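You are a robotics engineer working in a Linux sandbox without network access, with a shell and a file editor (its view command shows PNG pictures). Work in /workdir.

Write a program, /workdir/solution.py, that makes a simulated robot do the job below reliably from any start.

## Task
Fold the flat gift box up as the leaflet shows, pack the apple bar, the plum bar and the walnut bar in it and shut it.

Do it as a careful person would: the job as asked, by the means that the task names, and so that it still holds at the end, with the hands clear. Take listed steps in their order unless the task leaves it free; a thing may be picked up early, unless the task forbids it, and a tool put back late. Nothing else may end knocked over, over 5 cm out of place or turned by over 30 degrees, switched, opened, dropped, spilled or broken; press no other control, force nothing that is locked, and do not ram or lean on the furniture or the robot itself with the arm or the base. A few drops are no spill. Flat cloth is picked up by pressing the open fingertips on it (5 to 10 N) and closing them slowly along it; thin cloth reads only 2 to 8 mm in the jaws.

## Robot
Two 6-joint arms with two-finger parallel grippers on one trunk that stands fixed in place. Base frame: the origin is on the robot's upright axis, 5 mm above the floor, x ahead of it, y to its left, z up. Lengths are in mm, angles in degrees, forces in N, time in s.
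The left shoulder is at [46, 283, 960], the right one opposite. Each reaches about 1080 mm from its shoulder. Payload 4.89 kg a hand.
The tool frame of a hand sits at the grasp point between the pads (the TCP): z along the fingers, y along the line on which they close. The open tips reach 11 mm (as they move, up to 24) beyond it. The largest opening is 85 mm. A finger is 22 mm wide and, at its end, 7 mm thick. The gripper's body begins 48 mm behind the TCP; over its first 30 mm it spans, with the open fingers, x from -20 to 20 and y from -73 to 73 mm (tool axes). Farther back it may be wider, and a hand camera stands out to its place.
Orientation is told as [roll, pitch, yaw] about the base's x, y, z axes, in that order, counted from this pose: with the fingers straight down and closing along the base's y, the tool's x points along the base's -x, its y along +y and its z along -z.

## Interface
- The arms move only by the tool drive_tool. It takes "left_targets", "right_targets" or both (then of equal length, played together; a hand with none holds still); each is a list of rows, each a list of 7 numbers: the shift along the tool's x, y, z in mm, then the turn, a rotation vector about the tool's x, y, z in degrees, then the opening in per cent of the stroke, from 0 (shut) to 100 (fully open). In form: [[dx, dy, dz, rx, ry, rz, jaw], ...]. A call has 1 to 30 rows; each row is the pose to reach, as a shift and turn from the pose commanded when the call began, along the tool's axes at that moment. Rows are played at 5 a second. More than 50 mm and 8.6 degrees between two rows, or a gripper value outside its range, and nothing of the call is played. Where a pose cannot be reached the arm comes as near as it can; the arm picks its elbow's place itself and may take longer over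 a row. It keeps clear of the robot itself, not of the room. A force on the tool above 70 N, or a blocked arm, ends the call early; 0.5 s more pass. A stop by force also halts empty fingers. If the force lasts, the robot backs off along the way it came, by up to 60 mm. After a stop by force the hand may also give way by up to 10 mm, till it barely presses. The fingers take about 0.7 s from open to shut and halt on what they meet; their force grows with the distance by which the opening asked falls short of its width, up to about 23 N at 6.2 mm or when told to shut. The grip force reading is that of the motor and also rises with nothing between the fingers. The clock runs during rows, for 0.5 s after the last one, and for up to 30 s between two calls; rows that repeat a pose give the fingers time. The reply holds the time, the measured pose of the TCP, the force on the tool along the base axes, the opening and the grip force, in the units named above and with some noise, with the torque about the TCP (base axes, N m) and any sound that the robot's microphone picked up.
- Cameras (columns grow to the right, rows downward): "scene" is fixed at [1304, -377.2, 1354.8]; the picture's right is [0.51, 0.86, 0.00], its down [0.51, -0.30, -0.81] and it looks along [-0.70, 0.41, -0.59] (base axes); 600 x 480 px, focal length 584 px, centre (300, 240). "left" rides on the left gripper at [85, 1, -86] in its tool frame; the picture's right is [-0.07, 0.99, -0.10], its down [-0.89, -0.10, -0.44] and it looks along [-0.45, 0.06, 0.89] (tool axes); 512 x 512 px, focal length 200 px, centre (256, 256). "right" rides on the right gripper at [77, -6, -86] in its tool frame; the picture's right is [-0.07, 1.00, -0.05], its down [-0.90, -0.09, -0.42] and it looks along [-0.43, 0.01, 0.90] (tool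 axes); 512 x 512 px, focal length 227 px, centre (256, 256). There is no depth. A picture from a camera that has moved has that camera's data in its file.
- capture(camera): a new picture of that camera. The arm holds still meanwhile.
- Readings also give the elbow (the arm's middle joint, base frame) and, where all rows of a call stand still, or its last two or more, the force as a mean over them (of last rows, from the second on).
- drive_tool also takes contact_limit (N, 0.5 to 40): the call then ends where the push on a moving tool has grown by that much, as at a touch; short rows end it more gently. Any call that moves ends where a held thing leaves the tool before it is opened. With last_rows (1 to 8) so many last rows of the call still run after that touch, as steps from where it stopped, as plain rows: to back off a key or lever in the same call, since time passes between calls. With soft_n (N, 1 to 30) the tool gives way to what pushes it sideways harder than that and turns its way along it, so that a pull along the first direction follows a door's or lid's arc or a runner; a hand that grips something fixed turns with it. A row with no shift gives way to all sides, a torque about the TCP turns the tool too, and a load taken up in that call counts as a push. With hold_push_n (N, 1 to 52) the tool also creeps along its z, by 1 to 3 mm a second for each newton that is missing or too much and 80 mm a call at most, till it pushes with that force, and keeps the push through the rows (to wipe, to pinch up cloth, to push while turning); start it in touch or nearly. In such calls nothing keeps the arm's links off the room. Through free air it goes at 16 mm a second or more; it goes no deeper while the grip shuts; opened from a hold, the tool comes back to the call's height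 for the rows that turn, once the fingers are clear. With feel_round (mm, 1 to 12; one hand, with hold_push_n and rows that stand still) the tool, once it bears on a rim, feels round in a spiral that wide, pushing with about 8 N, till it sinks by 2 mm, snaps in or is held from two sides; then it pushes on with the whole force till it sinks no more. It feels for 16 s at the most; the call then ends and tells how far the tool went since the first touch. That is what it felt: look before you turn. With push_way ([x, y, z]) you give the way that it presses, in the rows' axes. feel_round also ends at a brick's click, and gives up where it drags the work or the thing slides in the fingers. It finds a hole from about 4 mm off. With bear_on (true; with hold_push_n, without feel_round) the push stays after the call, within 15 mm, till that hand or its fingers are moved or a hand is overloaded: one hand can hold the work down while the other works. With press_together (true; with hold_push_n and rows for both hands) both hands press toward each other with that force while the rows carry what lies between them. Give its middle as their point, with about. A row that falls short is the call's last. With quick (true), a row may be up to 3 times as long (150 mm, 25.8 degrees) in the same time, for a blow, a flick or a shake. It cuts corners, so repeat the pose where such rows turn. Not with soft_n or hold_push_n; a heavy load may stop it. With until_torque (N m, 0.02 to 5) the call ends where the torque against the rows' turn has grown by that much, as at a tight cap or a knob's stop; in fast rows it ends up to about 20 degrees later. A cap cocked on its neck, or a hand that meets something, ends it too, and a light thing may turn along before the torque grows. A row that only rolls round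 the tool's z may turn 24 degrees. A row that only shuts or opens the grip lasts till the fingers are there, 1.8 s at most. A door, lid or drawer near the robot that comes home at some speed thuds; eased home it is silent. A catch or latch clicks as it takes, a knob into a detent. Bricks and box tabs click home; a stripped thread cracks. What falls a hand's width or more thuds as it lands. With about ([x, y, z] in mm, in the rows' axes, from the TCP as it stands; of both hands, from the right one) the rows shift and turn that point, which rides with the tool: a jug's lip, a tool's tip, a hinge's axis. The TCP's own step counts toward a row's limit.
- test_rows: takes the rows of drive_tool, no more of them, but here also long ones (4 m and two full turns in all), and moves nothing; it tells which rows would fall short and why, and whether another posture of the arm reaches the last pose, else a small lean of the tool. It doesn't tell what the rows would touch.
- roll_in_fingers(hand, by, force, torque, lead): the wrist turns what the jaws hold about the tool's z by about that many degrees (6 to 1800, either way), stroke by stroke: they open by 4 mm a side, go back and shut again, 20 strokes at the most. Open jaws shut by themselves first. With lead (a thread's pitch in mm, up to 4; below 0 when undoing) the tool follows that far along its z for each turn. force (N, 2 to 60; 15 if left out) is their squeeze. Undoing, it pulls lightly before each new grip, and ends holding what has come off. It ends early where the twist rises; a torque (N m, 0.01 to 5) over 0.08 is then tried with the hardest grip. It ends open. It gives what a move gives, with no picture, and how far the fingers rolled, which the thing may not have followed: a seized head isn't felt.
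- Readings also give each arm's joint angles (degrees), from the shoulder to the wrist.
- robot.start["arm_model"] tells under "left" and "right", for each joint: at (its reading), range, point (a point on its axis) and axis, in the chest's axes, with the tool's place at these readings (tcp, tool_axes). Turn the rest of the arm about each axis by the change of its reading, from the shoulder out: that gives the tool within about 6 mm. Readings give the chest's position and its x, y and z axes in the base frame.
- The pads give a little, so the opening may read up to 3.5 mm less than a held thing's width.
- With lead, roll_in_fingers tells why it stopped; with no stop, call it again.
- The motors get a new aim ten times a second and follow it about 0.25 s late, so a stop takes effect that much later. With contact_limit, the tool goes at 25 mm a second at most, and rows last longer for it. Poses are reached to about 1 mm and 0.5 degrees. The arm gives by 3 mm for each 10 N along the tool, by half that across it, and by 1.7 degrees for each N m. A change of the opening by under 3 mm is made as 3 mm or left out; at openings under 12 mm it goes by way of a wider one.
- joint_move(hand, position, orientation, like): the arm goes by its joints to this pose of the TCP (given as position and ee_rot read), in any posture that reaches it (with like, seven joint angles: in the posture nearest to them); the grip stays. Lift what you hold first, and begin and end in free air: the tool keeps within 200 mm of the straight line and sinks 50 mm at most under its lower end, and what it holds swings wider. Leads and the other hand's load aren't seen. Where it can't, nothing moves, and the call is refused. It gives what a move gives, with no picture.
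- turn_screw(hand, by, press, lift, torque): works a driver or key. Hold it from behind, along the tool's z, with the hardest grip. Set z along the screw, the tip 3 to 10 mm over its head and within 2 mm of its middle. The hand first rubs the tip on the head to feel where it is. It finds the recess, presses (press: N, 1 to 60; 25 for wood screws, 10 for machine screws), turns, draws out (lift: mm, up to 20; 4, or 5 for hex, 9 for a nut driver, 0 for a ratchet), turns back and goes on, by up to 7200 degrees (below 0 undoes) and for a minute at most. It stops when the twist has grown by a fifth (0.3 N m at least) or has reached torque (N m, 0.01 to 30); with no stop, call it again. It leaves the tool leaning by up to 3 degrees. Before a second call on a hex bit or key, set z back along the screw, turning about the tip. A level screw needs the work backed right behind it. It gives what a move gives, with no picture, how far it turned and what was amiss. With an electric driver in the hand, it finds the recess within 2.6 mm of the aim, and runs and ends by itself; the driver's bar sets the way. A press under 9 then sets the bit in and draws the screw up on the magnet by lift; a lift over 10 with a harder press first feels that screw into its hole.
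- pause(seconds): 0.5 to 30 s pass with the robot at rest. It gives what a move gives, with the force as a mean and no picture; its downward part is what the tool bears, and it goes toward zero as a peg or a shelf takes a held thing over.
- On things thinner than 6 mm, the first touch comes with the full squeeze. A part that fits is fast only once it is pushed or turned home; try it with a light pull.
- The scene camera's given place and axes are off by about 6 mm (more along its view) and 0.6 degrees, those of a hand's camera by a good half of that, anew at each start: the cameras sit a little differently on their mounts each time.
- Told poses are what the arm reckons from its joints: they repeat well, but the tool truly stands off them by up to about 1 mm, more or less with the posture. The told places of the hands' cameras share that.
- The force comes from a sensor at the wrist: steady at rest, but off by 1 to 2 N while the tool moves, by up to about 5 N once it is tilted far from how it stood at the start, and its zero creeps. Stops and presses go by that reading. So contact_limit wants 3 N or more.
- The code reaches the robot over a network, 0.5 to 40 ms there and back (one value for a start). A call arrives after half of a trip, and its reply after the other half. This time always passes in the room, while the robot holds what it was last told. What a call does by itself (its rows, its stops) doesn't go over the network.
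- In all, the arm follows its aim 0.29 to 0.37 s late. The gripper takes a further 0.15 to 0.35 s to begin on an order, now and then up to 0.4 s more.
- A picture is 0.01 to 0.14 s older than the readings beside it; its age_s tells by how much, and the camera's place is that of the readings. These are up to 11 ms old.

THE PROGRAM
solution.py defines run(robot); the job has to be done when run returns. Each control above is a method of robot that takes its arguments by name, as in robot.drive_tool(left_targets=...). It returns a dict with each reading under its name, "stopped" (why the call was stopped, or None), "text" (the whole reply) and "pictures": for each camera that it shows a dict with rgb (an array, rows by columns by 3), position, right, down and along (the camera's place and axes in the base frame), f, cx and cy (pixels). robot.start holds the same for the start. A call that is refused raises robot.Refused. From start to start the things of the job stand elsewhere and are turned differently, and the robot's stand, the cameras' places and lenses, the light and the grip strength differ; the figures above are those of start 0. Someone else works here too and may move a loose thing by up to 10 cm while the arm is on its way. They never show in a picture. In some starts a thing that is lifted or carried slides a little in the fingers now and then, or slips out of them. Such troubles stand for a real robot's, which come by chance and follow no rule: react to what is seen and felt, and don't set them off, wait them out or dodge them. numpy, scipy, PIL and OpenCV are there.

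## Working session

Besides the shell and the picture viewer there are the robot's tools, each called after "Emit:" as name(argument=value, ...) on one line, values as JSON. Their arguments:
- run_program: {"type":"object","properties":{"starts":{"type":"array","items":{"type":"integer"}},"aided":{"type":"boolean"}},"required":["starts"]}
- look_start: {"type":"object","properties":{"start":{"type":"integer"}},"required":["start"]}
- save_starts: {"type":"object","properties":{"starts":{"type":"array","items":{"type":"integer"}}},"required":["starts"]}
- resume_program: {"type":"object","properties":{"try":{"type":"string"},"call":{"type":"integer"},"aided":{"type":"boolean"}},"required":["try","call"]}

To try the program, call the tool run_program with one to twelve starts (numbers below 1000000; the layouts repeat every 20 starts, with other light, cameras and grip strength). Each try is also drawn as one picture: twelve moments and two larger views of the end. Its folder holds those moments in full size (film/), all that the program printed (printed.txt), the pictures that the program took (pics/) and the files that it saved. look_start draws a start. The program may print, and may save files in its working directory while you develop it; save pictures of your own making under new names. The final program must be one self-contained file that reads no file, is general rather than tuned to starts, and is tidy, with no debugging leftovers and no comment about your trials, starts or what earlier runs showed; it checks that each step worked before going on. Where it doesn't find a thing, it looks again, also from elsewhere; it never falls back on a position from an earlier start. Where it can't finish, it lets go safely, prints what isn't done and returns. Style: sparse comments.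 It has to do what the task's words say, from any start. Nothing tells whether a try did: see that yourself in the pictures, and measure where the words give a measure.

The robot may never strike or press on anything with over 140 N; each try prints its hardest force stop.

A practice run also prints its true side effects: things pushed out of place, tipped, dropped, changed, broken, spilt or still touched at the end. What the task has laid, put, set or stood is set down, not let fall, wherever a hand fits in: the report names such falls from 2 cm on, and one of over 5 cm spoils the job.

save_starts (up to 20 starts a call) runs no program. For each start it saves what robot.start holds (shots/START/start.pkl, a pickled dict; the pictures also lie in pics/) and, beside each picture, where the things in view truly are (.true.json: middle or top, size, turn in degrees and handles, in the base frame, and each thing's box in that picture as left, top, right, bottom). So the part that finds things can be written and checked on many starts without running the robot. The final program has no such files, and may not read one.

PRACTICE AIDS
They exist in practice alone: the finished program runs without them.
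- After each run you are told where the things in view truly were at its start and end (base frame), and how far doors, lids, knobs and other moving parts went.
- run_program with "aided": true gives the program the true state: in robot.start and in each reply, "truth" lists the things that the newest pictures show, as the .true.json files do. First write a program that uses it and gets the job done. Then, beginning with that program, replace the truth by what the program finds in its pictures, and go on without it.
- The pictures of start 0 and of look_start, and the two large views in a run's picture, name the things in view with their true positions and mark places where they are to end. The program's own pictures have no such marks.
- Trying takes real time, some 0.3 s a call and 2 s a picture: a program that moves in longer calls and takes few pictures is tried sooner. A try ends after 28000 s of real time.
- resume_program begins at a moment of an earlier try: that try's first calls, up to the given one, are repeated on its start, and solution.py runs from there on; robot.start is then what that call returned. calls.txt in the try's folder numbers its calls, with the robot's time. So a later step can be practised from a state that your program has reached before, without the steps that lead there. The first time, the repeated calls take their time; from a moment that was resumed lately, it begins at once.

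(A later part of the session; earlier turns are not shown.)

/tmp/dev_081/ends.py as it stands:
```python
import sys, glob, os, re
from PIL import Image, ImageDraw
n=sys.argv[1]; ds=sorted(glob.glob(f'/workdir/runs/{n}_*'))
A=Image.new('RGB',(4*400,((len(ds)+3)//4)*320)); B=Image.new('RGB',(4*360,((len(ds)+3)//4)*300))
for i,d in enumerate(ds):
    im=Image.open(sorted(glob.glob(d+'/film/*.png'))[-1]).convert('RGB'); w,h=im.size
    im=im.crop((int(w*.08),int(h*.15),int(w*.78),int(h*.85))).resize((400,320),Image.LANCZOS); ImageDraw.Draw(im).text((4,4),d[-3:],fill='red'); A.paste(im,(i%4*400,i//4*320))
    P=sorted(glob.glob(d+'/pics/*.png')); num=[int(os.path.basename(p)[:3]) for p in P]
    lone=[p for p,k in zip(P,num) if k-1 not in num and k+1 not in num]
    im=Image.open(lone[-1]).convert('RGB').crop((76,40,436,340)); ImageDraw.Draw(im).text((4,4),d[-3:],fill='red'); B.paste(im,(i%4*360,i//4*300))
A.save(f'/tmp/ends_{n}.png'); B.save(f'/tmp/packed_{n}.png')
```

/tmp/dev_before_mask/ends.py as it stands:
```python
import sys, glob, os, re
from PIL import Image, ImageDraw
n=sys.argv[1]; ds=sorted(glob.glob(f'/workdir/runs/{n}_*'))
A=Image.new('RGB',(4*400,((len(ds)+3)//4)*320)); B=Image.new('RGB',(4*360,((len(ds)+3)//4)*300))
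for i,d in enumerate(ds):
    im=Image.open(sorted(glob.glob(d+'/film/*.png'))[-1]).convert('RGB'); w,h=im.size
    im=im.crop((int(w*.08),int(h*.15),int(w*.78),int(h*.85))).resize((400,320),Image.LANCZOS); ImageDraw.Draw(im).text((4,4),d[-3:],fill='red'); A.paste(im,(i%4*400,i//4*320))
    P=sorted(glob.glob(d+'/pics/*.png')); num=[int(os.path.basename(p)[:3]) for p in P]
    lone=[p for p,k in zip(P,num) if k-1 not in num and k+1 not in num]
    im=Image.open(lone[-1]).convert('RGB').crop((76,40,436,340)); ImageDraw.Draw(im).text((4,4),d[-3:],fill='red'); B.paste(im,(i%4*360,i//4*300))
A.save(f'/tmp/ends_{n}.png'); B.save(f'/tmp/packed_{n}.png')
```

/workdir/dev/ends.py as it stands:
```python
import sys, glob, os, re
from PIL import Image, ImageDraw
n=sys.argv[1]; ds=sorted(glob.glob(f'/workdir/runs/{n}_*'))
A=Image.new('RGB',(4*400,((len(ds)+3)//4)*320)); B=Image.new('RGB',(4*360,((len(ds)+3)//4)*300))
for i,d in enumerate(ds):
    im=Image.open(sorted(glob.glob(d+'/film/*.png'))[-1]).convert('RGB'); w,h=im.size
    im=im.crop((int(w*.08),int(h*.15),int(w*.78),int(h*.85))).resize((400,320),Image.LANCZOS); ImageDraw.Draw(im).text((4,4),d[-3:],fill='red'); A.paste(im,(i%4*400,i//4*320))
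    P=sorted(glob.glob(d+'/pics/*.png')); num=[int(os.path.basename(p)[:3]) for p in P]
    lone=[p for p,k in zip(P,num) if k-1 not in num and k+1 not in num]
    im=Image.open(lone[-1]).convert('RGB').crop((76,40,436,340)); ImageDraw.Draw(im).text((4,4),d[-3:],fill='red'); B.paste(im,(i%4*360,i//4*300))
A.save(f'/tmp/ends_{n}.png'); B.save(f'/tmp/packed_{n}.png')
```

View /tmp/ends_087.png

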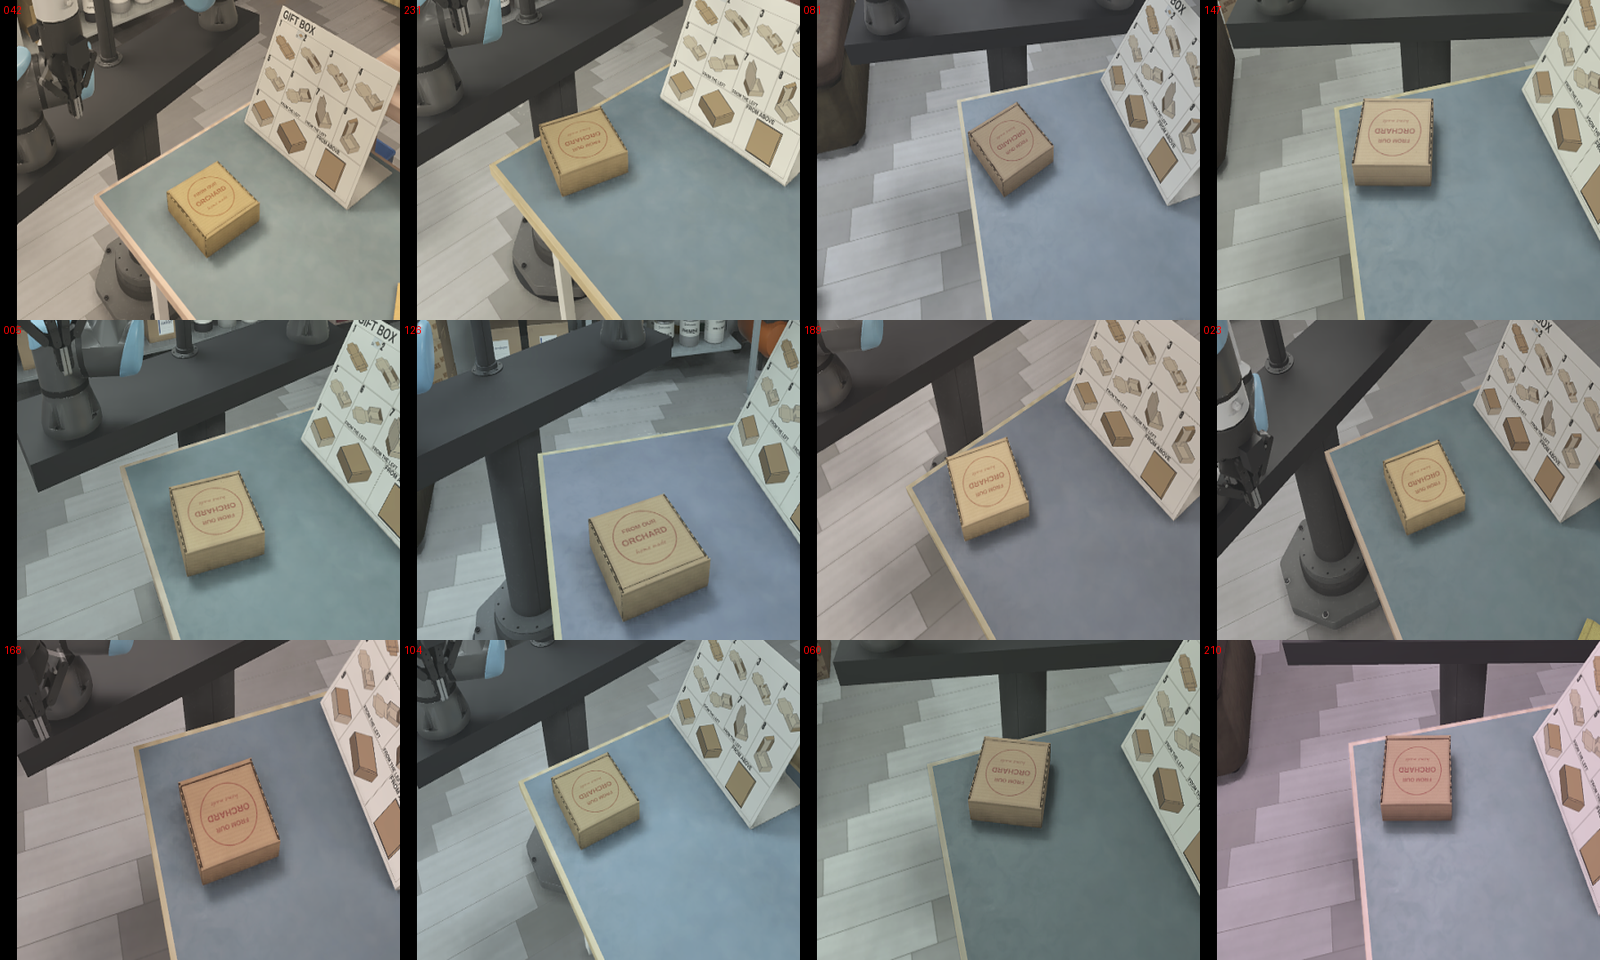

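View /tmp/packed_087.png

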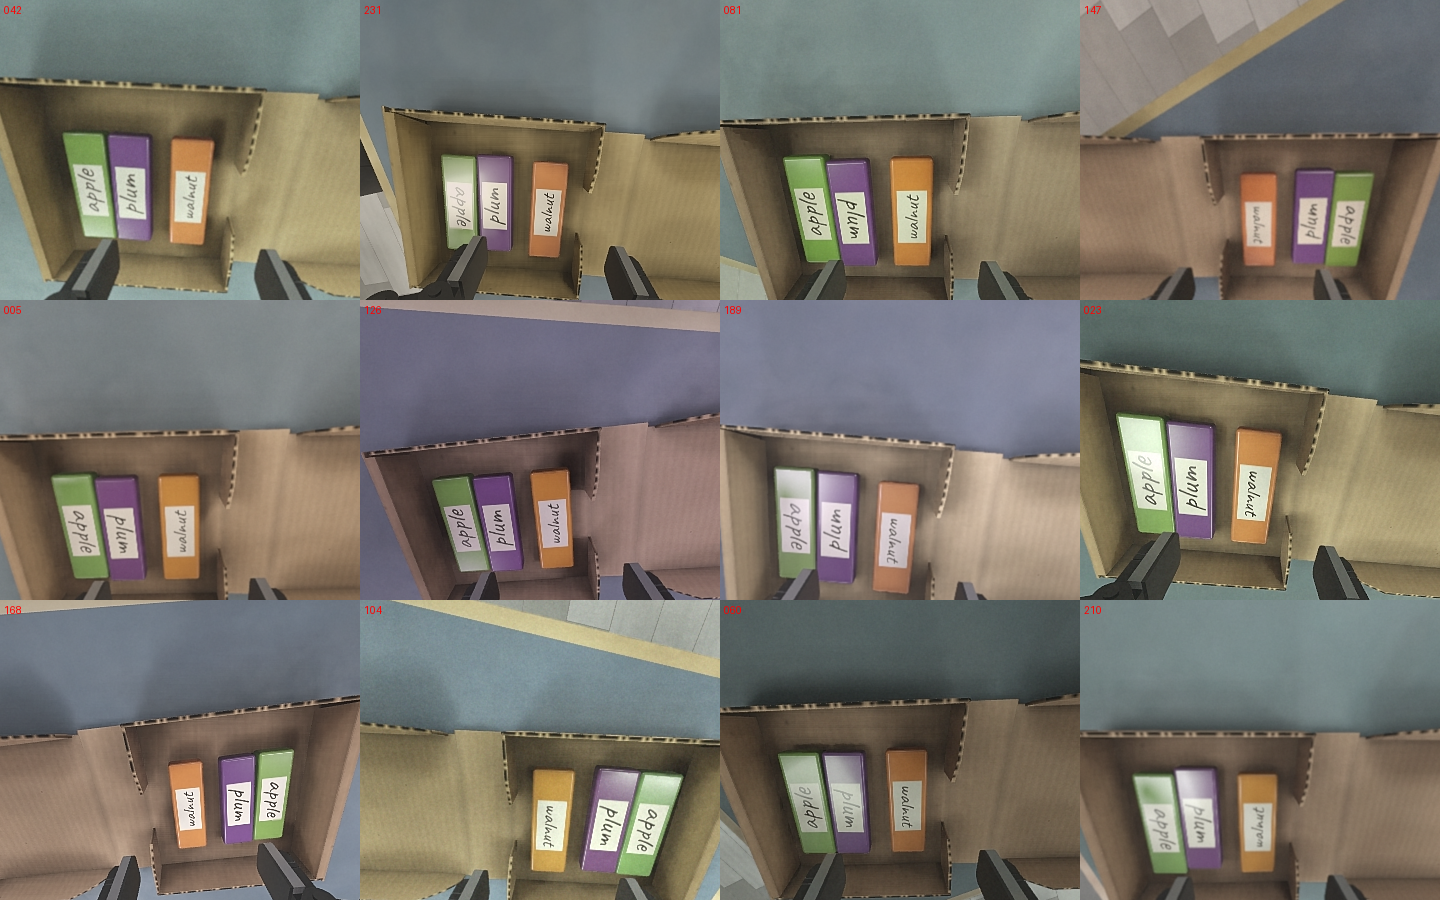

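Emit:
run_program(starts=[118052,693033,350274,824095,47116,561237,979058,206399,783045,314163,468022,659087])

```text
start 118052: the program ran to its end; ended at 724 s after 423 calls; force stops 0; side effects: none; picture: runs/088_start118052/film.png
truly, at the start (base frame, mm): flat gift box middle [610.0, -245.0, 744.0], turned -109.0 degrees; apple bar middle [818.0, -75.0, 751.0], turned -115.0 degrees; flat gift box inside top [612.0, -246.0, 746.0], turned -109.0 degrees; plum bar middle [682.0, -20.0, 751.0], turned 2.0 degrees; walnut bar middle [483.0, -17.0, 751.0], turned 86.0 degrees; leaflet middle [709.0, 132.0, 875.0], turned -6.0 degrees; flat gift box right back ear middle [680.0, -381.0, 744.0], turned to 0.0 degrees (shut 90.0, open 0.0); flat gift box right lid wing middle [786.0, -408.0, 744.0], turned to 0.0 degrees (shut 90.0, open 0.0); flat gift box right side middle [576.0, -345.0, 744.0], turned to 0.0 degrees (shut 90.0, open 0.0); flat gift box back wall middle [715.0, -282.0, 744.0], turned to -0.0 degrees (shut 90.0, open 0.0); flat gift box left front ear middle [539.0, -109.0, 744.0], turned to -0.0 degrees (shut 90.0, open 0.0); flat gift box lid middle [815.0, -316.0, 744.0], turned to 0.0 degrees (shut 90.0, open 0.0); flat gift box left side middle [645.0, -146.0, 744.0], turned to 0.0 degrees (shut 90.0, open 0.0); flat gift box right front ear middle [470.0, -308.0, 744.0], turned to -0.0 degrees (shut 90.0, open 0.0); flat gift box lid flap middle [910.0, -349.0, 744.0], turned to 0.0 degrees (shut 90.0, open 0.0); flat gift box left back ear middle [749.0, -182.0, 744.0], turned to 0.0 degrees (shut 90.0, open 0.0)
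truly, at the end (base frame, mm): flat gift box inside top [500.0, -270.0, 746.0], turned -111.0 degrees; flat gift box right lid wing middle [473.0, -343.0, 773.0], turned to 87.9 degrees (shut 90.0, open 0.0); flat gift box right side middle [470.0, -346.0, 768.0], turned to 90.4 degrees (shut 90.0, open 0.0); flat gift box lid middle [504.0, -272.0, 792.0], turned to 90.4 degrees (shut 90.0, open 0.0); flat gift box wall top middle [421.0, -240.0, 792.0], turned to 92.2 degrees (shut 90.0, open 0.0); flat gift box lid flap middle [427.0, -243.0, 772.0], turned to 89.7 degrees (shut 90.0, open 0.0); flat gift box back wall middle [580.0, -300.0, 768.0], turned to 89.9 degrees (shut 90.0, open 0.0); flat gift box inner wall middle [424.0, -242.0, 768.0], turned to 86.9 degrees (shut 90.0, open 0.0); flat gift box front wall middle [418.0, -239.0, 768.0], turned to 89.4 degrees (shut 90.0, open 0.0); flat gift box left lid wing middle [528.0, -198.0, 773.0], turned to 87.9 degrees (shut 90.0, open 0.0); flat gift box left side middle [528.0, -194.0, 768.0], turned to 90.2 degrees (shut 90.0, open 0.0)
truly, parts that move: flat gift box right back ear turns from 90 (shut) to 0 (open) degrees: 0 at the start, -62.1 to 162 on the way, 90.1 at the end; flat gift box right lid wing turns from 90 (shut) to 0 (open) degrees: 0 at the start, 0 to 141.5 on the way, 87.9 at the end; flat gift box right side turns from 90 (shut) to 0 (open) degrees: 0 at the start, 0 to 155.7 on the way, 90.4 at the end; flat gift box back wall turns from 90 (shut) to 0 (open) degrees: -0 at the start, -0.1 to 90.5 on the way, 89.9 at the end; flat gift box left front ear turns from 90 (shut) to 0 (open) degrees: -0 at the start, -52.2 to 154.1 on the way, 89.6 at the end; flat gift box lid turns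 from 90 (shut) to 0 (open) degrees: 0 at the start, -1.3 to 90.4 on the way, 90.4 at the end; flat gift box left side turns from 90 (shut) to 0 (open) degrees: 0 at the start, 0 to 152.8 on the way, 90.2 at the end; flat gift box right front ear turns from 90 (shut) to 0 (open) degrees: -0 at the start, -62.2 to 153.7 on the way, 89.6 at the end

start 693033: the program ran to its end; ended at 647 s after 377 calls; force stops 0; side effects: none; picture: runs/088_start693033/film.png
truly, at the start (base frame, mm): flat gift box middle [523.0, -177.0, 744.0], turned -133.0 degrees; apple bar middle [694.0, -9.0, 752.0], turned 8.0 degrees; flat gift box inside top [524.0, -179.0, 745.0], turned -133.0 degrees; plum bar middle [499.0, 58.0, 752.0], turned -92.0 degrees; walnut bar middle [612.0, 71.0, 752.0], turned -12.0 degrees; leaflet middle [642.0, 228.0, 875.0], turned -9.0 degrees; flat gift box back wall middle [605.0, -253.0, 744.0], turned to -0.0 degrees (shut 90.0, open 0.0); flat gift box lid middle [682.0, -324.0, 744.0], turned to -0.0 degrees (shut 90.0, open 0.0); flat gift box right lid wing middle [620.0, -397.0, 744.0], turned to 0.0 degrees (shut 90.0, open 0.0); flat gift box right back ear middle [533.0, -330.0, 744.0], turned to 0.0 degrees (shut 90.0, open 0.0); flat gift box left lid wing middle [749.0, -256.0, 744.0], turned to 0.0 degrees (shut 90.0, open 0.0); flat gift box left back ear middle [676.0, -175.0, 744.0], turned to 0.0 degrees (shut 90.0, open 0.0); flat gift box lid flap middle [756.0, -393.0, 744.0], turned to 0.0 degrees (shut 90.0, open 0.0); flat gift box right side middle [452.0, -255.0, 744.0], turned to 0.0 degrees (shut 90.0, open 0.0); flat gift box left side middle [595.0, -100.0, 744.0], turned to -0.0 degrees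 (shut 90.0, open 0.0); flat gift box left front ear middle [512.0, -24.0, 744.0], turned to -0.0 degrees (shut 90.0, open 0.0)
truly, at the end (base frame, mm): leaflet middle [642.0, 228.0, 875.0], turned -9.0 degrees; flat gift box right lid wing middle [489.0, -254.0, 773.0], turned to 87.8 degrees (shut 90.0, open 0.0); flat gift box right side middle [486.0, -258.0, 768.0], turned to 90.0 degrees (shut 90.0, open 0.0); flat gift box lid middle [511.0, -180.0, 791.0], turned to 91.0 degrees (shut 90.0, open 0.0); flat gift box wall top middle [425.0, -158.0, 792.0], turned to 91.7 degrees (shut 90.0, open 0.0)
truly, parts that move: flat gift box back wall turns from 90 (shut) to 0 (open) degrees: -0 at the start, -0 to 90.6 on the way, 89.6 at the end; flat gift box lid turns from 90 (shut) to 0 (open) degrees: -0 at the start, -0.9 to 91 on the way, 91 at the end; flat gift box right lid wing turns from 90 (shut) to 0 (open) degrees: 0 at the start, 0 to 140.5 on the way, 87.8 at the end; flat gift box right back ear turns from 90 (shut) to 0 (open) degrees: 0 at the start, -64.2 to 162.4 on the way, 91.6 at the end; flat gift box left lid wing turns from 90 (shut) to 0 (open) degrees: 0 at the start, 0 to 141.3 on the way, 87.9 at the end; flat gift box left back ear turns from 90 (shut) to 0 (open) degrees: 0 at the start, -54.1 to 161.3 on the way, 92 at the end; flat gift box lid flap turns from 90 (shut) to 0 (open) degrees: 0 at the start, 0 to 139.1 on the way, 89.2 at the end; flat gift box right side turns from 90 (shut) to 0 (open) degrees: 0 at the start, 0 to 156.4 on the way, 90 at the end

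start 350274: the program ran to its end; ended at 677 s after 398 calls; force stops 0; side effects: none; picture: runs/088_start350274/film.png
truly, at the start (base frame, mm): flat gift box middle [625.0, -200.0, 740.0], turned -104.0 degrees; apple bar middle [549.0, 32.0, 747.0], turned 62.0 degrees; flat gift box inside top [626.0, -200.0, 741.0], turned -104.0 degrees; plum bar middle [780.0, 20.0, 747.0], turned -31.0 degrees; walnut bar middle [665.0, 4.0, 747.0], turned -160.0 degrees; leaflet middle [775.0, 190.0, 871.0], turned -6.0 degrees; flat gift box right back ear middle [707.0, -328.0, 740.0], turned to 0.0 degrees (shut 90.0, open 0.0); flat gift box right side middle [600.0, -302.0, 740.0], turned to 0.0 degrees (shut 90.0, open 0.0); flat gift box right lid wing middle [815.0, -344.0, 740.0], turned to 0.0 degrees (shut 90.0, open 0.0); flat gift box right front ear middle [491.0, -276.0, 740.0], turned to -0.0 degrees (shut 90.0, open 0.0); flat gift box left side middle [649.0, -97.0, 740.0], turned to 0.0 degrees (shut 90.0, open 0.0); flat gift box back wall middle [732.0, -226.0, 740.0], turned to -0.0 degrees (shut 90.0, open 0.0); flat gift box left front ear middle [540.0, -71.0, 740.0], turned to -0.0 degrees (shut 90.0, open 0.0); flat gift box lid middle [835.0, -250.0, 740.0], turned to 0.0 degrees (shut 90.0, open 0.0); flat gift box left back ear middle [756.0, -123.0, 740.0], turned to 0.0 degrees (shut 90.0, open 0.0); flat gift box front wall middle [517.0, -174.0, 740.0], turned to -0.0 degrees (shut 90.0, open 0.0)
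truly, at the end (base frame, mm): flat gift box right lid wing middle [541.0, -260.0, 769.0], turned to 87.8 degrees (shut 90.0, open 0.0); flat gift box right side middle [539.0, -264.0, 764.0], turned to 89.9 degrees (shut 90.0, open 0.0); flat gift box wall top middle [463.0, -175.0, 788.0], turned to 92.2 degrees (shut 90.0, open 0.0); flat gift box lid middle [551.0, -183.0, 788.0], turned to 89.7 degrees (shut 90.0, open 0.0); flat gift box lid flap middle [470.0, -176.0, 768.0], turned to 90.5 degrees (shut 90.0, open 0.0); flat gift box front wall middle [460.0, -175.0, 764.0], turned to 89.4 degrees (shut 90.0, open 0.0); flat gift box inner wall middle [467.0, -176.0, 764.0], turned to 87.0 degrees (shut 90.0, open 0.0)
truly, parts that move: flat gift box right back ear turns from 90 (shut) to 0 (open) degrees: 0 at the start, -58.7 to 161.8 on the way, 91.1 at the end; flat gift box right side turns from 90 (shut) to 0 (open) degrees: 0 at the start, 0 to 154.7 on the way, 89.9 at the end; flat gift box right lid wing turns from 90 (shut) to 0 (open) degrees: 0 at the start, 0 to 140 on the way, 87.8 at the end; flat gift box right front ear turns from 90 (shut) to 0 (open) degrees: -0 at the start, -58.8 to 153.8 on the way, 89.6 at the end; flat gift box left side turns from 90 (shut) to 0 (open) degrees: 0 at the start, 0 to 153 on the way, 90.1 at the end; flat gift box back wall turns from 90 (shut) to 0 (open) degrees: -0 at the start, -0.2 to 90.6 on the way, 90.4 at the end; flat gift box left front ear turns from 90 (shut) to 0 (open) degrees: -0 at the start, -52.9 to 152.7 on the way, 89.6 at the end; flat gift box lid turns from 90 (shut) to 0 (open) degrees: 0 at the start, -1.2 to 89.7 on the way, 89.7 at the end

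start 824095: the program ran to its end; ended at 683 s after 408 calls; force stops 0; side effects: none; picture: runs/088_start824095/film.png
truly, at the start (base frame, mm): flat gift box middle [377.0, -64.0, 739.0], turned -73.0 degrees; apple bar middle [514.0, 144.0, 746.0], turned -164.0 degrees; flat gift box inside top [379.0, -64.0, 740.0], turned -73.0 degrees; plum bar middle [781.0, 73.0, 746.0], turned 79.0 degrees; walnut bar middle [628.0, 162.0, 746.0], turned -177.0 degrees; flat gift box right lid wing middle [615.0, -93.0, 739.0], turned to 0.0 degrees (shut 90.0, open 0.0); flat gift box right back ear middle [513.0, -133.0, 739.0], turned to 0.0 degrees (shut 90.0, open 0.0); leaflet middle [511.0, 327.0, 870.0], turned 1.0 degrees; flat gift box lid middle [584.0, -2.0, 739.0], turned to 0.0 degrees (shut 90.0, open 0.0); flat gift box back wall middle [483.0, -32.0, 739.0], turned to -0.0 degrees (shut 90.0, open 0.0); flat gift box lid flap middle [681.0, 27.0, 739.0], turned to 0.0 degrees (shut 90.0, open 0.0); flat gift box right side middle [408.0, -165.0, 739.0], turned to 0.0 degrees (shut 90.0, open 0.0); flat gift box left back ear middle [452.0, 68.0, 739.0], turned to 0.0 degrees (shut 90.0, open 0.0); flat gift box left lid wing middle [560.0, 91.0, 739.0], turned to 0.0 degrees (shut 90.0, open 0.0); flat gift box left side middle [347.0, 37.0, 739.0], turned to 0.0 degrees (shut 90.0, open 0.0); flat gift box right front ear middle [300.0, -198.0, 739.0], turned to -0.0 degrees (shut 90.0, open 0.0)
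truly, at the end (base frame, mm): leaflet middle [511.0, 327.0, 870.0], turned 1.0 degrees; flat gift box wall top middle [469.0, -170.0, 787.0], turned to 92.3 degrees (shut 90.0, open 0.0)
truly, parts that move: flat gift box right lid wing turns from 90 (shut) to 0 (open) degrees: 0 at the start, 0 to 139.9 on the way, 87.9 at the end; flat gift box right back ear turns from 90 (shut) to 0 (open) degrees: 0 at the start, -55 to 161.5 on the way, 91.1 at the end; flat gift box lid turns from 90 (shut) to 0 (open) degrees: 0 at the start, -0.8 to 89.8 on the way, 89.8 at the end; flat gift box back wall turns from 90 (shut) to 0 (open) degrees: -0 at the start, -0.2 to 90.6 on the way, 90.4 at the end; flat gift box lid flap turns from 90 (shut) to 0 (open) degrees: 0 at the start, 0 to 138.2 on the way, 90.4 at the end; flat gift box right side turns from 90 (shut) to 0 (open) degrees: 0 at the start, 0 to 153.6 on the way, 90.5 at the end; flat gift box left back ear turns from 90 (shut) to 0 (open) degrees: 0 at the start, -64.5 to 162.5 on the way, 91.5 at the end; flat gift box left lid wing turns from 90 (shut) to 0 (open) degrees: 0 at the start, 0 to 144.1 on the way, 87.9 at the end

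start 47116: the program ran to its end; ended at 647 s after 374 calls; force stops 0; side effects: none; picture: runs/088_start47116/film.png
truly, at the start (base frame, mm): flat gift box middle [671.0, -94.0, 740.0], turned -89.0 degrees; apple bar middle [466.0, 148.0, 746.0], turned -8.0 degrees; flat gift box inside top [673.0, -94.0, 741.0], turned -89.0 degrees; plum bar middle [623.0, 125.0, 746.0], turned 125.0 degrees; walnut bar middle [768.0, 143.0, 746.0], turned -78.0 degrees; leaflet middle [638.0, 310.0, 871.0], turned 5.0 degrees; flat gift box right side middle [673.0, -199.0, 740.0], turned to 0.0 degrees (shut 90.0, open 0.0); flat gift box right front ear middle [560.0, -201.0, 740.0], turned to -0.0 degrees (shut 90.0, open 0.0); flat gift box right back ear middle [783.0, -198.0, 740.0], turned to 0.0 degrees (shut 90.0, open 0.0); flat gift box front wall middle [560.0, -95.0, 740.0], turned to -0.0 degrees (shut 90.0, open 0.0); flat gift box wall top middle [533.0, -96.0, 740.0], turned to -0.0 degrees (shut 90.0, open 0.0); flat gift box inner wall middle [506.0, -96.0, 740.0], turned to 0.0 degrees (shut 90.0, open 0.0); flat gift box back wall middle [782.0, -92.0, 740.0], turned to -0.0 degrees (shut 90.0, open 0.0); flat gift box left side middle [670.0, 12.0, 740.0], turned to 0.0 degrees (shut 90.0, open 0.0); flat gift box right lid wing middle [892.0, -186.0, 740.0], turned to 0.0 degrees (shut 90.0, open 0.0); flat gift box left front ear middle [557.0, 10.0, 740.0], turned to -0.0 degrees (shut 90.0, open 0.0)
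truly, at the end (base frame, mm): leaflet middle [638.0, 310.0, 871.0], turned 5.0 degrees; flat gift box right lid wing middle [550.0, -234.0, 769.0], turned to 87.8 degrees (shut 90.0, open 0.0); flat gift box right side middle [548.0, -238.0, 764.0], turned to 89.8 degrees (shut 90.0, open 0.0); flat gift box wall top middle [466.0, -155.0, 788.0], turned to 92.1 degrees (shut 90.0, open 0.0)
truly, parts that move: flat gift box right side turns from 90 (shut) to 0 (open) degrees: 0 at the start, 0 to 154.8 on the way, 89.8 at the end; flat gift box right front ear turns from 90 (shut) to 0 (open) degrees: -0 at the start, -59 to 153.4 on the way, 89.6 at the end; flat gift box right back ear turns from 90 (shut) to 0 (open) degrees: 0 at the start, -58.9 to 162 on the way, 92.6 at the end; flat gift box front wall turns from 90 (shut) to 0 (open) degrees: -0 at the start, -0 to 90.6 on the way, 89.4 at the end; flat gift box wall top turns from 90 (shut) to 0 (open) degrees: -0 at the start, -0.3 to 93.7 on the way, 92.1 at the end; flat gift box inner wall turns from 90 (shut) to 0 (open) degrees: 0 at the start, 0 to 130.5 on the way, 87 at the end; flat gift box back wall turns from 90 (shut) to 0 (open) degrees: -0 at the start, -0.2 to 90.6 on the way, 90.2 at the end; flat gift box left side turns from 90 (shut) to 0 (open) degrees: 0 at the start, 0 to 152.7 on the way, 90.3 at the end

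start 561237: the program ran to its end; ended at 643 s after 382 calls; force stops 0; side effects: none; picture: runs/088_start561237/film.png
truly, at the start (base frame, mm): flat gift box middle [638.0, -97.0, 732.0], turned -99.0 degrees; apple bar middle [474.0, 144.0, 740.0], turned -79.0 degrees; flat gift box inside top [640.0, -98.0, 734.0], turned -99.0 degrees; plum bar middle [781.0, 149.0, 740.0], turned -137.0 degrees; walnut bar middle [606.0, 123.0, 740.0], turned 168.0 degrees; leaflet middle [685.0, 330.0, 864.0], turned -2.0 degrees; flat gift box right side middle [621.0, -202.0, 732.0], turned to 0.0 degrees (shut 90.0, open 0.0); flat gift box right front ear middle [510.0, -184.0, 732.0], turned to -0.0 degrees (shut 90.0, open 0.0); flat gift box right back ear middle [730.0, -219.0, 732.0], turned to 0.0 degrees (shut 90.0, open 0.0); flat gift box front wall middle [528.0, -80.0, 732.0], turned to -0.0 degrees (shut 90.0, open 0.0); flat gift box left front ear middle [543.0, 24.0, 732.0], turned to -0.0 degrees (shut 90.0, open 0.0); flat gift box wall top middle [501.0, -76.0, 732.0], turned to -0.0 degrees (shut 90.0, open 0.0); flat gift box inner wall middle [475.0, -71.0, 732.0], turned to 0.0 degrees (shut 90.0, open 0.0); flat gift box back wall middle [747.0, -115.0, 732.0], turned to -0.0 degrees (shut 90.0, open 0.0); flat gift box left side middle [654.0, 7.0, 732.0], turned to 0.0 degrees (shut 90.0, open 0.0); flat gift box right lid wing middle [840.0, -226.0, 732.0], turned to 0.0 degrees (shut 90.0, open 0.0)
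truly, at the end (base frame, mm): leaflet middle [685.0, 330.0, 864.0], turned -2.0 degrees
truly, parts that move: flat gift box right side turns from 90 (shut) to 0 (open) degrees: 0 at the start, 0 to 155.1 on the way, 89.8 at the end; flat gift box right front ear turns from 90 (shut) to 0 (open) degrees: -0 at the start, -60.1 to 154.3 on the way, 89.6 at the end; flat gift box right back ear turns from 90 (shut) to 0 (open) degrees: 0 at the start, -60 to 162.6 on the way, 91.6 at the end; flat gift box front wall turns from 90 (shut) to 0 (open) degrees: -0 at the start, -0 to 90.6 on the way, 89.4 at the end; flat gift box left front ear turns from 90 (shut) to 0 (open) degrees: -0 at the start, -57.2 to 154.4 on the way, 89.6 at the end; flat gift box wall top turns from 90 (shut) to 0 (open) degrees: -0 at the start, -0 to 93.8 on the way, 92.2 at the end; flat gift box inner wall turns from 90 (shut) to 0 (open) degrees: 0 at the start, 0 to 127.5 on the way, 86.9 at the end; flat gift box back wall turns from 90 (shut) to 0 (open) degrees: -0 at the start, -0 to 90.6 on the way, 89.9 at the end

start 979058: the program ran to its end; ended at 678 s after 413 calls; force stops 0; side effects: none; picture: runs/088_start979058/film.png
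truly, at the start (base frame, mm): flat gift box middle [548.0, -170.0, 740.0], turned -105.0 degrees; apple bar middle [569.0, 24.0, 748.0], turned -90.0 degrees; flat gift box inside top [550.0, -171.0, 742.0], turned -105.0 degrees; plum bar middle [818.0, -31.0, 748.0], turned 1.0 degrees; walnut bar middle [436.0, 95.0, 748.0], turned 164.0 degrees; leaflet middle [690.0, 184.0, 872.0], turned -12.0 degrees; flat gift box right side middle [521.0, -272.0, 740.0], turned to 0.0 degrees (shut 90.0, open 0.0); flat gift box right back ear middle [628.0, -301.0, 740.0], turned to 0.0 degrees (shut 90.0, open 0.0); flat gift box back wall middle [655.0, -199.0, 740.0], turned to -0.0 degrees (shut 90.0, open 0.0); flat gift box right lid wing middle [736.0, -320.0, 740.0], turned to 0.0 degrees (shut 90.0, open 0.0); flat gift box right front ear middle [412.0, -243.0, 740.0], turned to -0.0 degrees (shut 90.0, open 0.0); flat gift box lid middle [757.0, -227.0, 740.0], turned to 0.0 degrees (shut 90.0, open 0.0); flat gift box front wall middle [442.0, -142.0, 740.0], turned to -0.0 degrees (shut 90.0, open 0.0); flat gift box left side middle [576.0, -68.0, 740.0], turned to 0.0 degrees (shut 90.0, open 0.0); flat gift box left back ear middle [682.0, -97.0, 740.0], turned to 0.0 degrees (shut 90.0, open 0.0); flat gift box wall top middle [415.0, -134.0, 740.0], turned to -0.0 degrees (shut 90.0, open 0.0)
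truly, at the end (base frame, mm): flat gift box right lid wing middle [525.0, -266.0, 770.0], turned to 87.8 degrees (shut 90.0, open 0.0); flat gift box right side middle [523.0, -270.0, 765.0], turned to 89.9 degrees (shut 90.0, open 0.0); flat gift box wall top middle [448.0, -180.0, 788.0], turned to 92.2 degrees (shut 90.0, open 0.0); flat gift box lid middle [536.0, -189.0, 788.0], turned to 89.9 degrees (shut 90.0, open 0.0); leaflet middle [690.0, 184.0, 872.0], turned -12.0 degrees; flat gift box lid flap middle [455.0, -181.0, 768.0], turned to 90.4 degrees (shut 90.0, open 0.0); flat gift box inner wall middle [452.0, -180.0, 765.0], turned to 87.0 degrees (shut 90.0, open 0.0); flat gift box front wall middle [445.0, -179.0, 765.0], turned to 89.4 degrees (shut 90.0, open 0.0)
truly, parts that move: flat gift box right side turns from 90 (shut) to 0 (open) degrees: 0 at the start, 0 to 153.5 on the way, 89.9 at the end; flat gift box right back ear turns from 90 (shut) to 0 (open) degrees: 0 at the start, -54.7 to 162.3 on the way, 91.6 at the end; flat gift box back wall turns from 90 (shut) to 0 (open) degrees: -0 at the start, -1.2 to 90.6 on the way, 90.4 at the end; flat gift box right lid wing turns from 90 (shut) to 0 (open) degrees: 0 at the start, 0 to 140.3 on the way, 87.8 at the end; flat gift box right front ear turns from 90 (shut) to 0 (open) degrees: -0 at the start, -54.8 to 152.7 on the way, 89.6 at the end; flat gift box lid turns from 90 (shut) to 0 (open) degrees: 0 at the start, -1.3 to 89.9 on the way, 89.9 at the end; flat gift box front wall turns from 90 (shut) to 0 (open) degrees: -0 at the start, -0 to 90.7 on the way, 89.4 at the end; flat gift box left side turns from 90 (shut) to 0 (open) degrees: 0 at the start, 0 to 154.9 on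 the way, 90.8 at the end

start 206399: the program ran to its end; ended at 692 s after 410 calls; force stops 0; side effects: none; picture: runs/088_start206399/film.png
truly, at the start (base frame, mm): flat gift box middle [658.0, 47.0, 747.0], turned -93.0 degrees; apple bar middle [444.0, 226.0, 755.0], turned -5.0 degrees; flat gift box inside top [659.0, 46.0, 749.0], turned -93.0 degrees; plum bar middle [606.0, 258.0, 755.0], turned 56.0 degrees; walnut bar middle [835.0, 303.0, 755.0], turned -179.0 degrees; leaflet middle [605.0, 422.0, 879.0], turned 12.0 degrees; flat gift box right side middle [653.0, -59.0, 747.0], turned to 0.0 degrees (shut 90.0, open 0.0); flat gift box right front ear middle [540.0, -53.0, 747.0], turned to -0.0 degrees (shut 90.0, open 0.0); flat gift box right back ear middle [763.0, -64.0, 747.0], turned to 0.0 degrees (shut 90.0, open 0.0); flat gift box front wall middle [547.0, 52.0, 747.0], turned to -0.0 degrees (shut 90.0, open 0.0); flat gift box wall top middle [520.0, 53.0, 747.0], turned to -0.0 degrees (shut 90.0, open 0.0); flat gift box inner wall middle [493.0, 55.0, 747.0], turned to 0.0 degrees (shut 90.0, open 0.0); flat gift box back wall middle [768.0, 41.0, 747.0], turned to -0.0 degrees (shut 90.0, open 0.0); flat gift box left side middle [663.0, 152.0, 747.0], turned to 0.0 degrees (shut 90.0, open 0.0); flat gift box right lid wing middle [872.0, -60.0, 747.0], turned to 0.0 degrees (shut 90.0, open 0.0); flat gift box left front ear middle [551.0, 157.0, 747.0], turned to -0.0 degrees (shut 90.0, open 0.0)
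truly, at the end (base frame, mm): leaflet middle [605.0, 425.0, 879.0], turned 13.0 degrees
truly, parts that move: flat gift box right side turns from 90 (shut) to 0 (open) degrees: 0 at the start, 0 to 154.2 on the way, 89.6 at the end; flat gift box right front ear turns from 90 (shut) to 0 (open) degrees: -0 at the start, -57.1 to 153.6 on the way, 89.6 at the end; flat gift box right back ear turns from 90 (shut) to 0 (open) degrees: 0 at the start, -57 to 160.8 on the way, 90.5 at the end; flat gift box front wall turns from 90 (shut) to 0 (open) degrees: -0 at the start, -0 to 90.6 on the way, 89.4 at the end; flat gift box wall top turns from 90 (shut) to 0 (open) degrees: -0 at the start, -0.3 to 91 on the way, 89.5 at the end; flat gift box inner wall turns from 90 (shut) to 0 (open) degrees: 0 at the start, 0 to 126.8 on the way, 89.6 at the end; flat gift box back wall turns from 90 (shut) to 0 (open) degrees: -0 at the start, -0.3 to 90.5 on the way, 90.2 at the end; flat gift box left side turns from 90 (shut) to 0 (open) degrees: 0 at the start, 0 to 154.9 on the way, 90.2 at the end

start 783045: the program ran to its end; ended at 725 s after 428 calls; force stops 0; side effects: none; picture: runs/088_start783045/film.png
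truly, at the start (base frame, mm): flat gift box middle [480.0, -259.0, 747.0], turned -80.0 degrees; apple bar middle [624.0, -68.0, 754.0], turned -10.0 degrees; flat gift box inside top [482.0, -259.0, 749.0], turned -80.0 degrees; plum bar middle [366.0, 36.0, 754.0], turned -46.0 degrees; walnut bar middle [751.0, -66.0, 754.0], turned 123.0 degrees; leaflet middle [630.0, 150.0, 878.0], turned -8.0 degrees; flat gift box left lid wing middle [681.0, -128.0, 747.0], turned to 0.0 degrees (shut 90.0, open 0.0); flat gift box left back ear middle [571.0, -137.0, 747.0], turned to 0.0 degrees (shut 90.0, open 0.0); flat gift box right side middle [498.0, -363.0, 747.0], turned to 0.0 degrees (shut 90.0, open 0.0); flat gift box right front ear middle [387.0, -382.0, 747.0], turned to -0.0 degrees (shut 90.0, open 0.0); flat gift box right back ear middle [607.0, -344.0, 747.0], turned to 0.0 degrees (shut 90.0, open 0.0); flat gift box front wall middle [371.0, -278.0, 747.0], turned to -0.0 degrees (shut 90.0, open 0.0); flat gift box left side middle [463.0, -155.0, 747.0], turned to 0.0 degrees (shut 90.0, open 0.0); flat gift box wall top middle [344.0, -282.0, 747.0], turned to -0.0 degrees (shut 90.0, open 0.0); flat gift box lid middle [694.0, -223.0, 747.0], turned to 0.0 degrees (shut 90.0, open 0.0); flat gift box inner wall middle [318.0, -287.0, 747.0], turned to 0.0 degrees (shut 90.0, open 0.0)
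truly, at the end (base frame, mm): flat gift box right lid wing middle [498.0, -322.0, 776.0], turned to 87.9 degrees (shut 90.0, open 0.0); flat gift box right side middle [496.0, -326.0, 771.0], turned to 90.3 degrees (shut 90.0, open 0.0); flat gift box lid middle [522.0, -248.0, 795.0], turned to 90.2 degrees (shut 90.0, open 0.0); flat gift box wall top middle [437.0, -225.0, 795.0], turned to 91.4 degrees (shut 90.0, open 0.0); flat gift box lid flap middle [443.0, -227.0, 774.0], turned to 90.1 degrees (shut 90.0, open 0.0); flat gift box inner wall middle [440.0, -226.0, 771.0], turned to 87.7 degrees (shut 90.0, open 0.0); flat gift box front wall middle [433.0, -224.0, 771.0], turned to 89.4 degrees (shut 90.0, open 0.0); leaflet middle [630.0, 150.0, 878.0], turned -8.0 degrees; flat gift box back wall middle [601.0, -270.0, 771.0], turned to 90.2 degrees (shut 90.0, open 0.0)
truly, parts that move: flat gift box left lid wing turns from 90 (shut) to 0 (open) degrees: 0 at the start, 0 to 136.6 on the way, 87.8 at the end; flat gift box left back ear turns from 90 (shut) to 0 (open) degrees: 0 at the start, -61.3 to 163.7 on the way, 92.2 at the end; flat gift box right side turns from 90 (shut) to 0 (open) degrees: 0 at the start, 0 to 154.7 on the way, 90.3 at the end; flat gift box right front ear turns from 90 (shut) to 0 (open) degrees: -0 at the start, -58.5 to 152.9 on the way, 89.6 at the end; flat gift box right back ear turns from 90 (shut) to 0 (open) degrees: 0 at the start, -58.5 to 161.4 on the way, 91 at the end; flat gift box front wall turns from 90 (shut) to 0 (open) degrees: -0 at the start, -0 to 90.6 on the way, 89.4 at the end; flat gift box left side turns from 90 (shut) to 0 (open) degrees: 0 at the start, 0 to 155.5 on the way, 89.8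 at the end; flat gift box wall top turns from 90 (shut) to 0 (open) degrees: -0 at the start, -0 to 92.8 on the way, 91.4 at the end

start 314163: the program ran to its end; ended at 651 s after 393 calls; force stops 0; side effects: none; picture: runs/088_start314163/film.png
truly, at the start (base frame, mm): flat gift box middle [511.0, -74.0, 742.0], turned -153.0 degrees; apple bar middle [639.0, 59.0, 749.0], turned 119.0 degrees; flat gift box inside top [511.0, -76.0, 744.0], turned -153.0 degrees; plum bar middle [526.0, 163.0, 749.0], turned 148.0 degrees; walnut bar middle [720.0, -5.0, 749.0], turned -109.0 degrees; leaflet middle [709.0, 237.0, 874.0], turned -27.0 degrees; flat gift box lid middle [608.0, -267.0, 742.0], turned to 0.0 degrees (shut 90.0, open 0.0); flat gift box left lid wing middle [695.0, -227.0, 742.0], turned to 0.0 degrees (shut 90.0, open 0.0); flat gift box back wall middle [561.0, -173.0, 742.0], turned to -0.0 degrees (shut 90.0, open 0.0); flat gift box left back ear middle [654.0, -125.0, 742.0], turned to 0.0 degrees (shut 90.0, open 0.0); flat gift box left front ear middle [554.0, 74.0, 742.0], turned to -0.0 degrees (shut 90.0, open 0.0); flat gift box lid flap middle [654.0, -357.0, 742.0], turned to 0.0 degrees (shut 90.0, open 0.0); flat gift box inner wall middle [436.0, 73.0, 742.0], turned to 0.0 degrees (shut 90.0, open 0.0); flat gift box right lid wing middle [524.0, -313.0, 742.0], turned to 0.0 degrees (shut 90.0, open 0.0); flat gift box wall top middle [448.0, 49.0, 742.0], turned to -0.0 degrees (shut 90.0, open 0.0); flat gift box right back ear middle [466.0, -220.0, 742.0], turned to 0.0 degrees (shut 90.0, open 0.0)
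truly, at the end (base frame, mm): flat gift box inside top [516.0, -69.0, 744.0], turned -123.0 degrees; leaflet middle [709.0, 237.0, 874.0], turned -27.0 degrees
truly, parts that move: flat gift box lid turns from 90 (shut) to 0 (open) degrees: 0 at the start, -1.4 to 90.4 on the way, 90.4 at the end; flat gift box left lid wing turns from 90 (shut) to 0 (open) degrees: 0 at the start, 0 to 141.9 on the way, 87.8 at the end; flat gift box back wall turns from 90 (shut) to 0 (open) degrees: -0 at the start, -0.3 to 90.6 on the way, 90.1 at the end; flat gift box left back ear turns from 90 (shut) to 0 (open) degrees: 0 at the start, -51.9 to 160.2 on the way, 91.3 at the end; flat gift box left front ear turns from 90 (shut) to 0 (open) degrees: -0 at the start, -51.9 to 153.5 on the way, 89.6 at the end; flat gift box lid flap turns from 90 (shut) to 0 (open) degrees: 0 at the start, 0 to 141.1 on the way, 89.8 at the end; flat gift box inner wall turns from 90 (shut) to 0 (open) degrees: 0 at the start, 0 to 126.4 on the way, 87 at the end; flat gift box right lid wing turns from 90 (shut) to 0 (open) degrees: 0 at the start, 0 to 142.9 on the way, 87.8 at the end

start 468022: the program ran to its end; ended at 678 s after 411 calls; force stops 0; side effects: none; picture: runs/088_start468022/film.png
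truly, at the start (base frame, mm): flat gift box middle [625.0, -230.0, 751.0], turned 85.0 degrees; apple bar middle [457.0, -8.0, 759.0], turned 15.0 degrees; flat gift box inside top [623.0, -229.0, 753.0], turned 85.0 degrees; plum bar middle [604.0, -49.0, 759.0], turned -26.0 degrees; walnut bar middle [853.0, -88.0, 759.0], turned -36.0 degrees; leaflet middle [658.0, 130.0, 882.0], turned -14.0 degrees; flat gift box left side middle [616.0, -335.0, 751.0], turned to 0.0 degrees (shut 90.0, open 0.0); flat gift box left front ear middle [728.0, -344.0, 751.0], turned to -0.0 degrees (shut 90.0, open 0.0); flat gift box left back ear middle [506.0, -325.0, 751.0], turned to 0.0 degrees (shut 90.0, open 0.0); flat gift box right side middle [634.0, -124.0, 751.0], turned to 0.0 degrees (shut 90.0, open 0.0); flat gift box front wall middle [735.0, -239.0, 751.0], turned to -0.0 degrees (shut 90.0, open 0.0); flat gift box right back ear middle [524.0, -115.0, 751.0], turned to 0.0 degrees (shut 90.0, open 0.0); flat gift box wall top middle [762.0, -241.0, 751.0], turned to -0.0 degrees (shut 90.0, open 0.0); flat gift box back wall middle [514.0, -220.0, 751.0], turned to -0.0 degrees (shut 90.0, open 0.0); flat gift box inner wall middle [789.0, -243.0, 751.0], turned to 0.0 degrees (shut 90.0, open 0.0); flat gift box left lid wing middle [398.0, -306.0, 751.0], turned to 0.0 degrees (shut 90.0, open 0.0)
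truly, at the end (base frame, mm): flat gift box left lid wing middle [554.0, -306.0, 780.0], turned to 87.9 degrees (shut 90.0, open 0.0); flat gift box left side middle [555.0, -310.0, 775.0], turned to 90.3 degrees (shut 90.0, open 0.0); flat gift box lid middle [569.0, -229.0, 798.0], turned to 90.1 degrees (shut 90.0, open 0.0); flat gift box back wall middle [489.0, -211.0, 775.0], turned to 90.5 degrees (shut 90.0, open 0.0); flat gift box wall top middle [655.0, -249.0, 799.0], turned to 92.5 degrees (shut 90.0, open 0.0); leaflet middle [658.0, 130.0, 882.0], turned -14.0 degrees; flat gift box inner wall middle [651.0, -248.0, 775.0], turned to 86.7 degrees (shut 90.0, open 0.0)
truly, parts that move: flat gift box left side turns from 90 (shut) to 0 (open) degrees: 0 at the start, 0 to 156.7 on the way, 90.3 at the end; flat gift box left front ear turns from 90 (shut) to 0 (open) degrees: -0 at the start, -65.3 to 153.2 on the way, 89.6 at the end; flat gift box left back ear turns from 90 (shut) to 0 (open) degrees: 0 at the start, -65.2 to 161 on the way, 90.6 at the end; flat gift box right side turns from 90 (shut) to 0 (open) degrees: 0 at the start, 0 to 154.2 on the way, 90.1 at the end; flat gift box front wall turns from 90 (shut) to 0 (open) degrees: -0 at the start, -0 to 90.6 on the way, 89.4 at the end; flat gift box right back ear turns from 90 (shut) to 0 (open) degrees: 0 at the start, -57 to 162.1 on the way, 90.1 at the end; flat gift box wall top turns from 90 (shut) to 0 (open) degrees: -0 at the start, -0.1 to 95 on the way, 92.5 at the end; flat gift box back wall turns from 90 (shut) to 0 (open) degrees: -0 at the start, -1.3 to 90.5 on the way, 90.5 at the end

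start 659087: the program ran to its end; ended at 658 s after 374 calls; force stops 0; side effects: none; picture: runs/088_start659087/film.png
truly, at the start (base frame, mm): flat gift box middle [564.0, -34.0, 741.0], turned -103.0 degrees; apple bar middle [587.0, 174.0, 748.0], turned 2.0 degrees; flat gift box inside top [566.0, -34.0, 742.0], turned -103.0 degrees; plum bar middle [746.0, 203.0, 748.0], turned -117.0 degrees; walnut bar middle [494.0, 213.0, 748.0], turned 25.0 degrees; leaflet middle [554.0, 385.0, 872.0], turned 13.0 degrees; flat gift box right back ear middle [648.0, -161.0, 741.0], turned to 0.0 degrees (shut 90.0, open 0.0); flat gift box back wall middle [672.0, -58.0, 741.0], turned to -0.0 degrees (shut 90.0, open 0.0); flat gift box right lid wing middle [757.0, -175.0, 741.0], turned to 0.0 degrees (shut 90.0, open 0.0); flat gift box right side middle [541.0, -137.0, 741.0], turned to 0.0 degrees (shut 90.0, open 0.0); flat gift box lid middle [775.0, -81.0, 741.0], turned to 0.0 degrees (shut 90.0, open 0.0); flat gift box left back ear middle [695.0, 45.0, 741.0], turned to 0.0 degrees (shut 90.0, open 0.0); flat gift box left lid wing middle [799.0, 11.0, 741.0], turned to 0.0 degrees (shut 90.0, open 0.0); flat gift box lid flap middle [873.0, -104.0, 741.0], turned to 0.0 degrees (shut 90.0, open 0.0); flat gift box left side middle [587.0, 69.0, 741.0], turned to 0.0 degrees (shut 90.0, open 0.0); flat gift box right front ear middle [431.0, -112.0, 741.0], turned to -0.0 degrees (shut 90.0, open 0.0)
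truly, at the end (base frame, mm): leaflet middle [554.0, 385.0, 872.0], turned 13.0 degrees
truly, parts that move: flat gift box right back ear turns from 90 (shut) to 0 (open) degrees: 0 at the start, -58.2 to 161.7 on the way, 91.2 at the end; flat gift box back wall turns from 90 (shut) to 0 (open) degrees: -0 at the start, -0.1 to 90.6 on the way, 90.1 at the end; flat gift box right lid wing turns from 90 (shut) to 0 (open) degrees: 0 at the start, 0 to 141.3 on the way, 87.9 at the end; flat gift box right side turns from 90 (shut) to 0 (open) degrees: 0 at the start, 0 to 154.5 on the way, 90.2 at the end; flat gift box lid turns from 90 (shut) to 0 (open) degrees: 0 at the start, -1.3 to 90 on the way, 90 at the end; flat gift box left back ear turns from 90 (shut) to 0 (open) degrees: 0 at the start, -55.5 to 161.8 on the way, 91.6 at the end; flat gift box left lid wing turns from 90 (shut) to 0 (open) degrees: 0 at the start, 0 to 140.9 on the way, 87.9 at the end; flat gift box lid flap turns from 90 (shut) to 0 (open) degrees: 0 at the start, 0 to 138.6 on the way, 90.2 at the end
```

```bash
cd /workdir; wc -c runs/088_*/printed.txt | tail -13 | awk '{printf $1" "}'; python3 dev/ends.py 088; echo; md5sum solution.py runs/088_start659087/solution.py runs/087_start412005/solution.py; grep -n "open(\|truth\|pickle\|log(\|RESUME\|print(" solution.py; python3 -m pyflakes solution.py 2>/dev/null | head; grep -n "#" solution.py | cut -c1-130; awk '{ if (length($0)>m) m=length($0) } END {print m, NR}' solution.py
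```

```text
0 0 0 0 0 0 0 0 0 0 0 0 0 
53b877bce5b4bb694d0e2a19846812d3  solution.py
53b877bce5b4bb694d0e2a19846812d3  runs/088_start659087/solution.py
53b877bce5b4bb694d0e2a19846812d3  runs/087_start412005/solution.py
219:        red, green, blue = np.moveaxis(np.log(cv2.GaussianBlur(np.float32(picture["rgb"]), (0, 0), 0.7) + 8), 2, 0)
1604:                print(f"Could not take the {name} hand clear: {trouble}.")
1614:            print(f"Stopped: {trouble}. Not done: {', '.join(what for what, _ in steps[done:])}.")
99:# ---------------------------------------------------------------- the box's pattern
100:# Box frame: u across the base, v from the front wall toward the lid, w up from the table.
190:# ---------------------------------------------------------------- vision
516:# ---------------------------------------------------------------- reach
597:# ---------------------------------------------------------------- motion
665:                # Card that springs away from empty fingers stops both arms like a lost load.
700:# ---------------------------------------------------------------- hand poses, in the box frame
844:# ---------------------------------------------------------------- the workplace
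873:        # A tightly folded arm is not to bear on the table.
1085:# ---------------------------------------------------------------- the job
1500:            # Fingers that have lost the wall put the tray down by its rim.
127 1616
```

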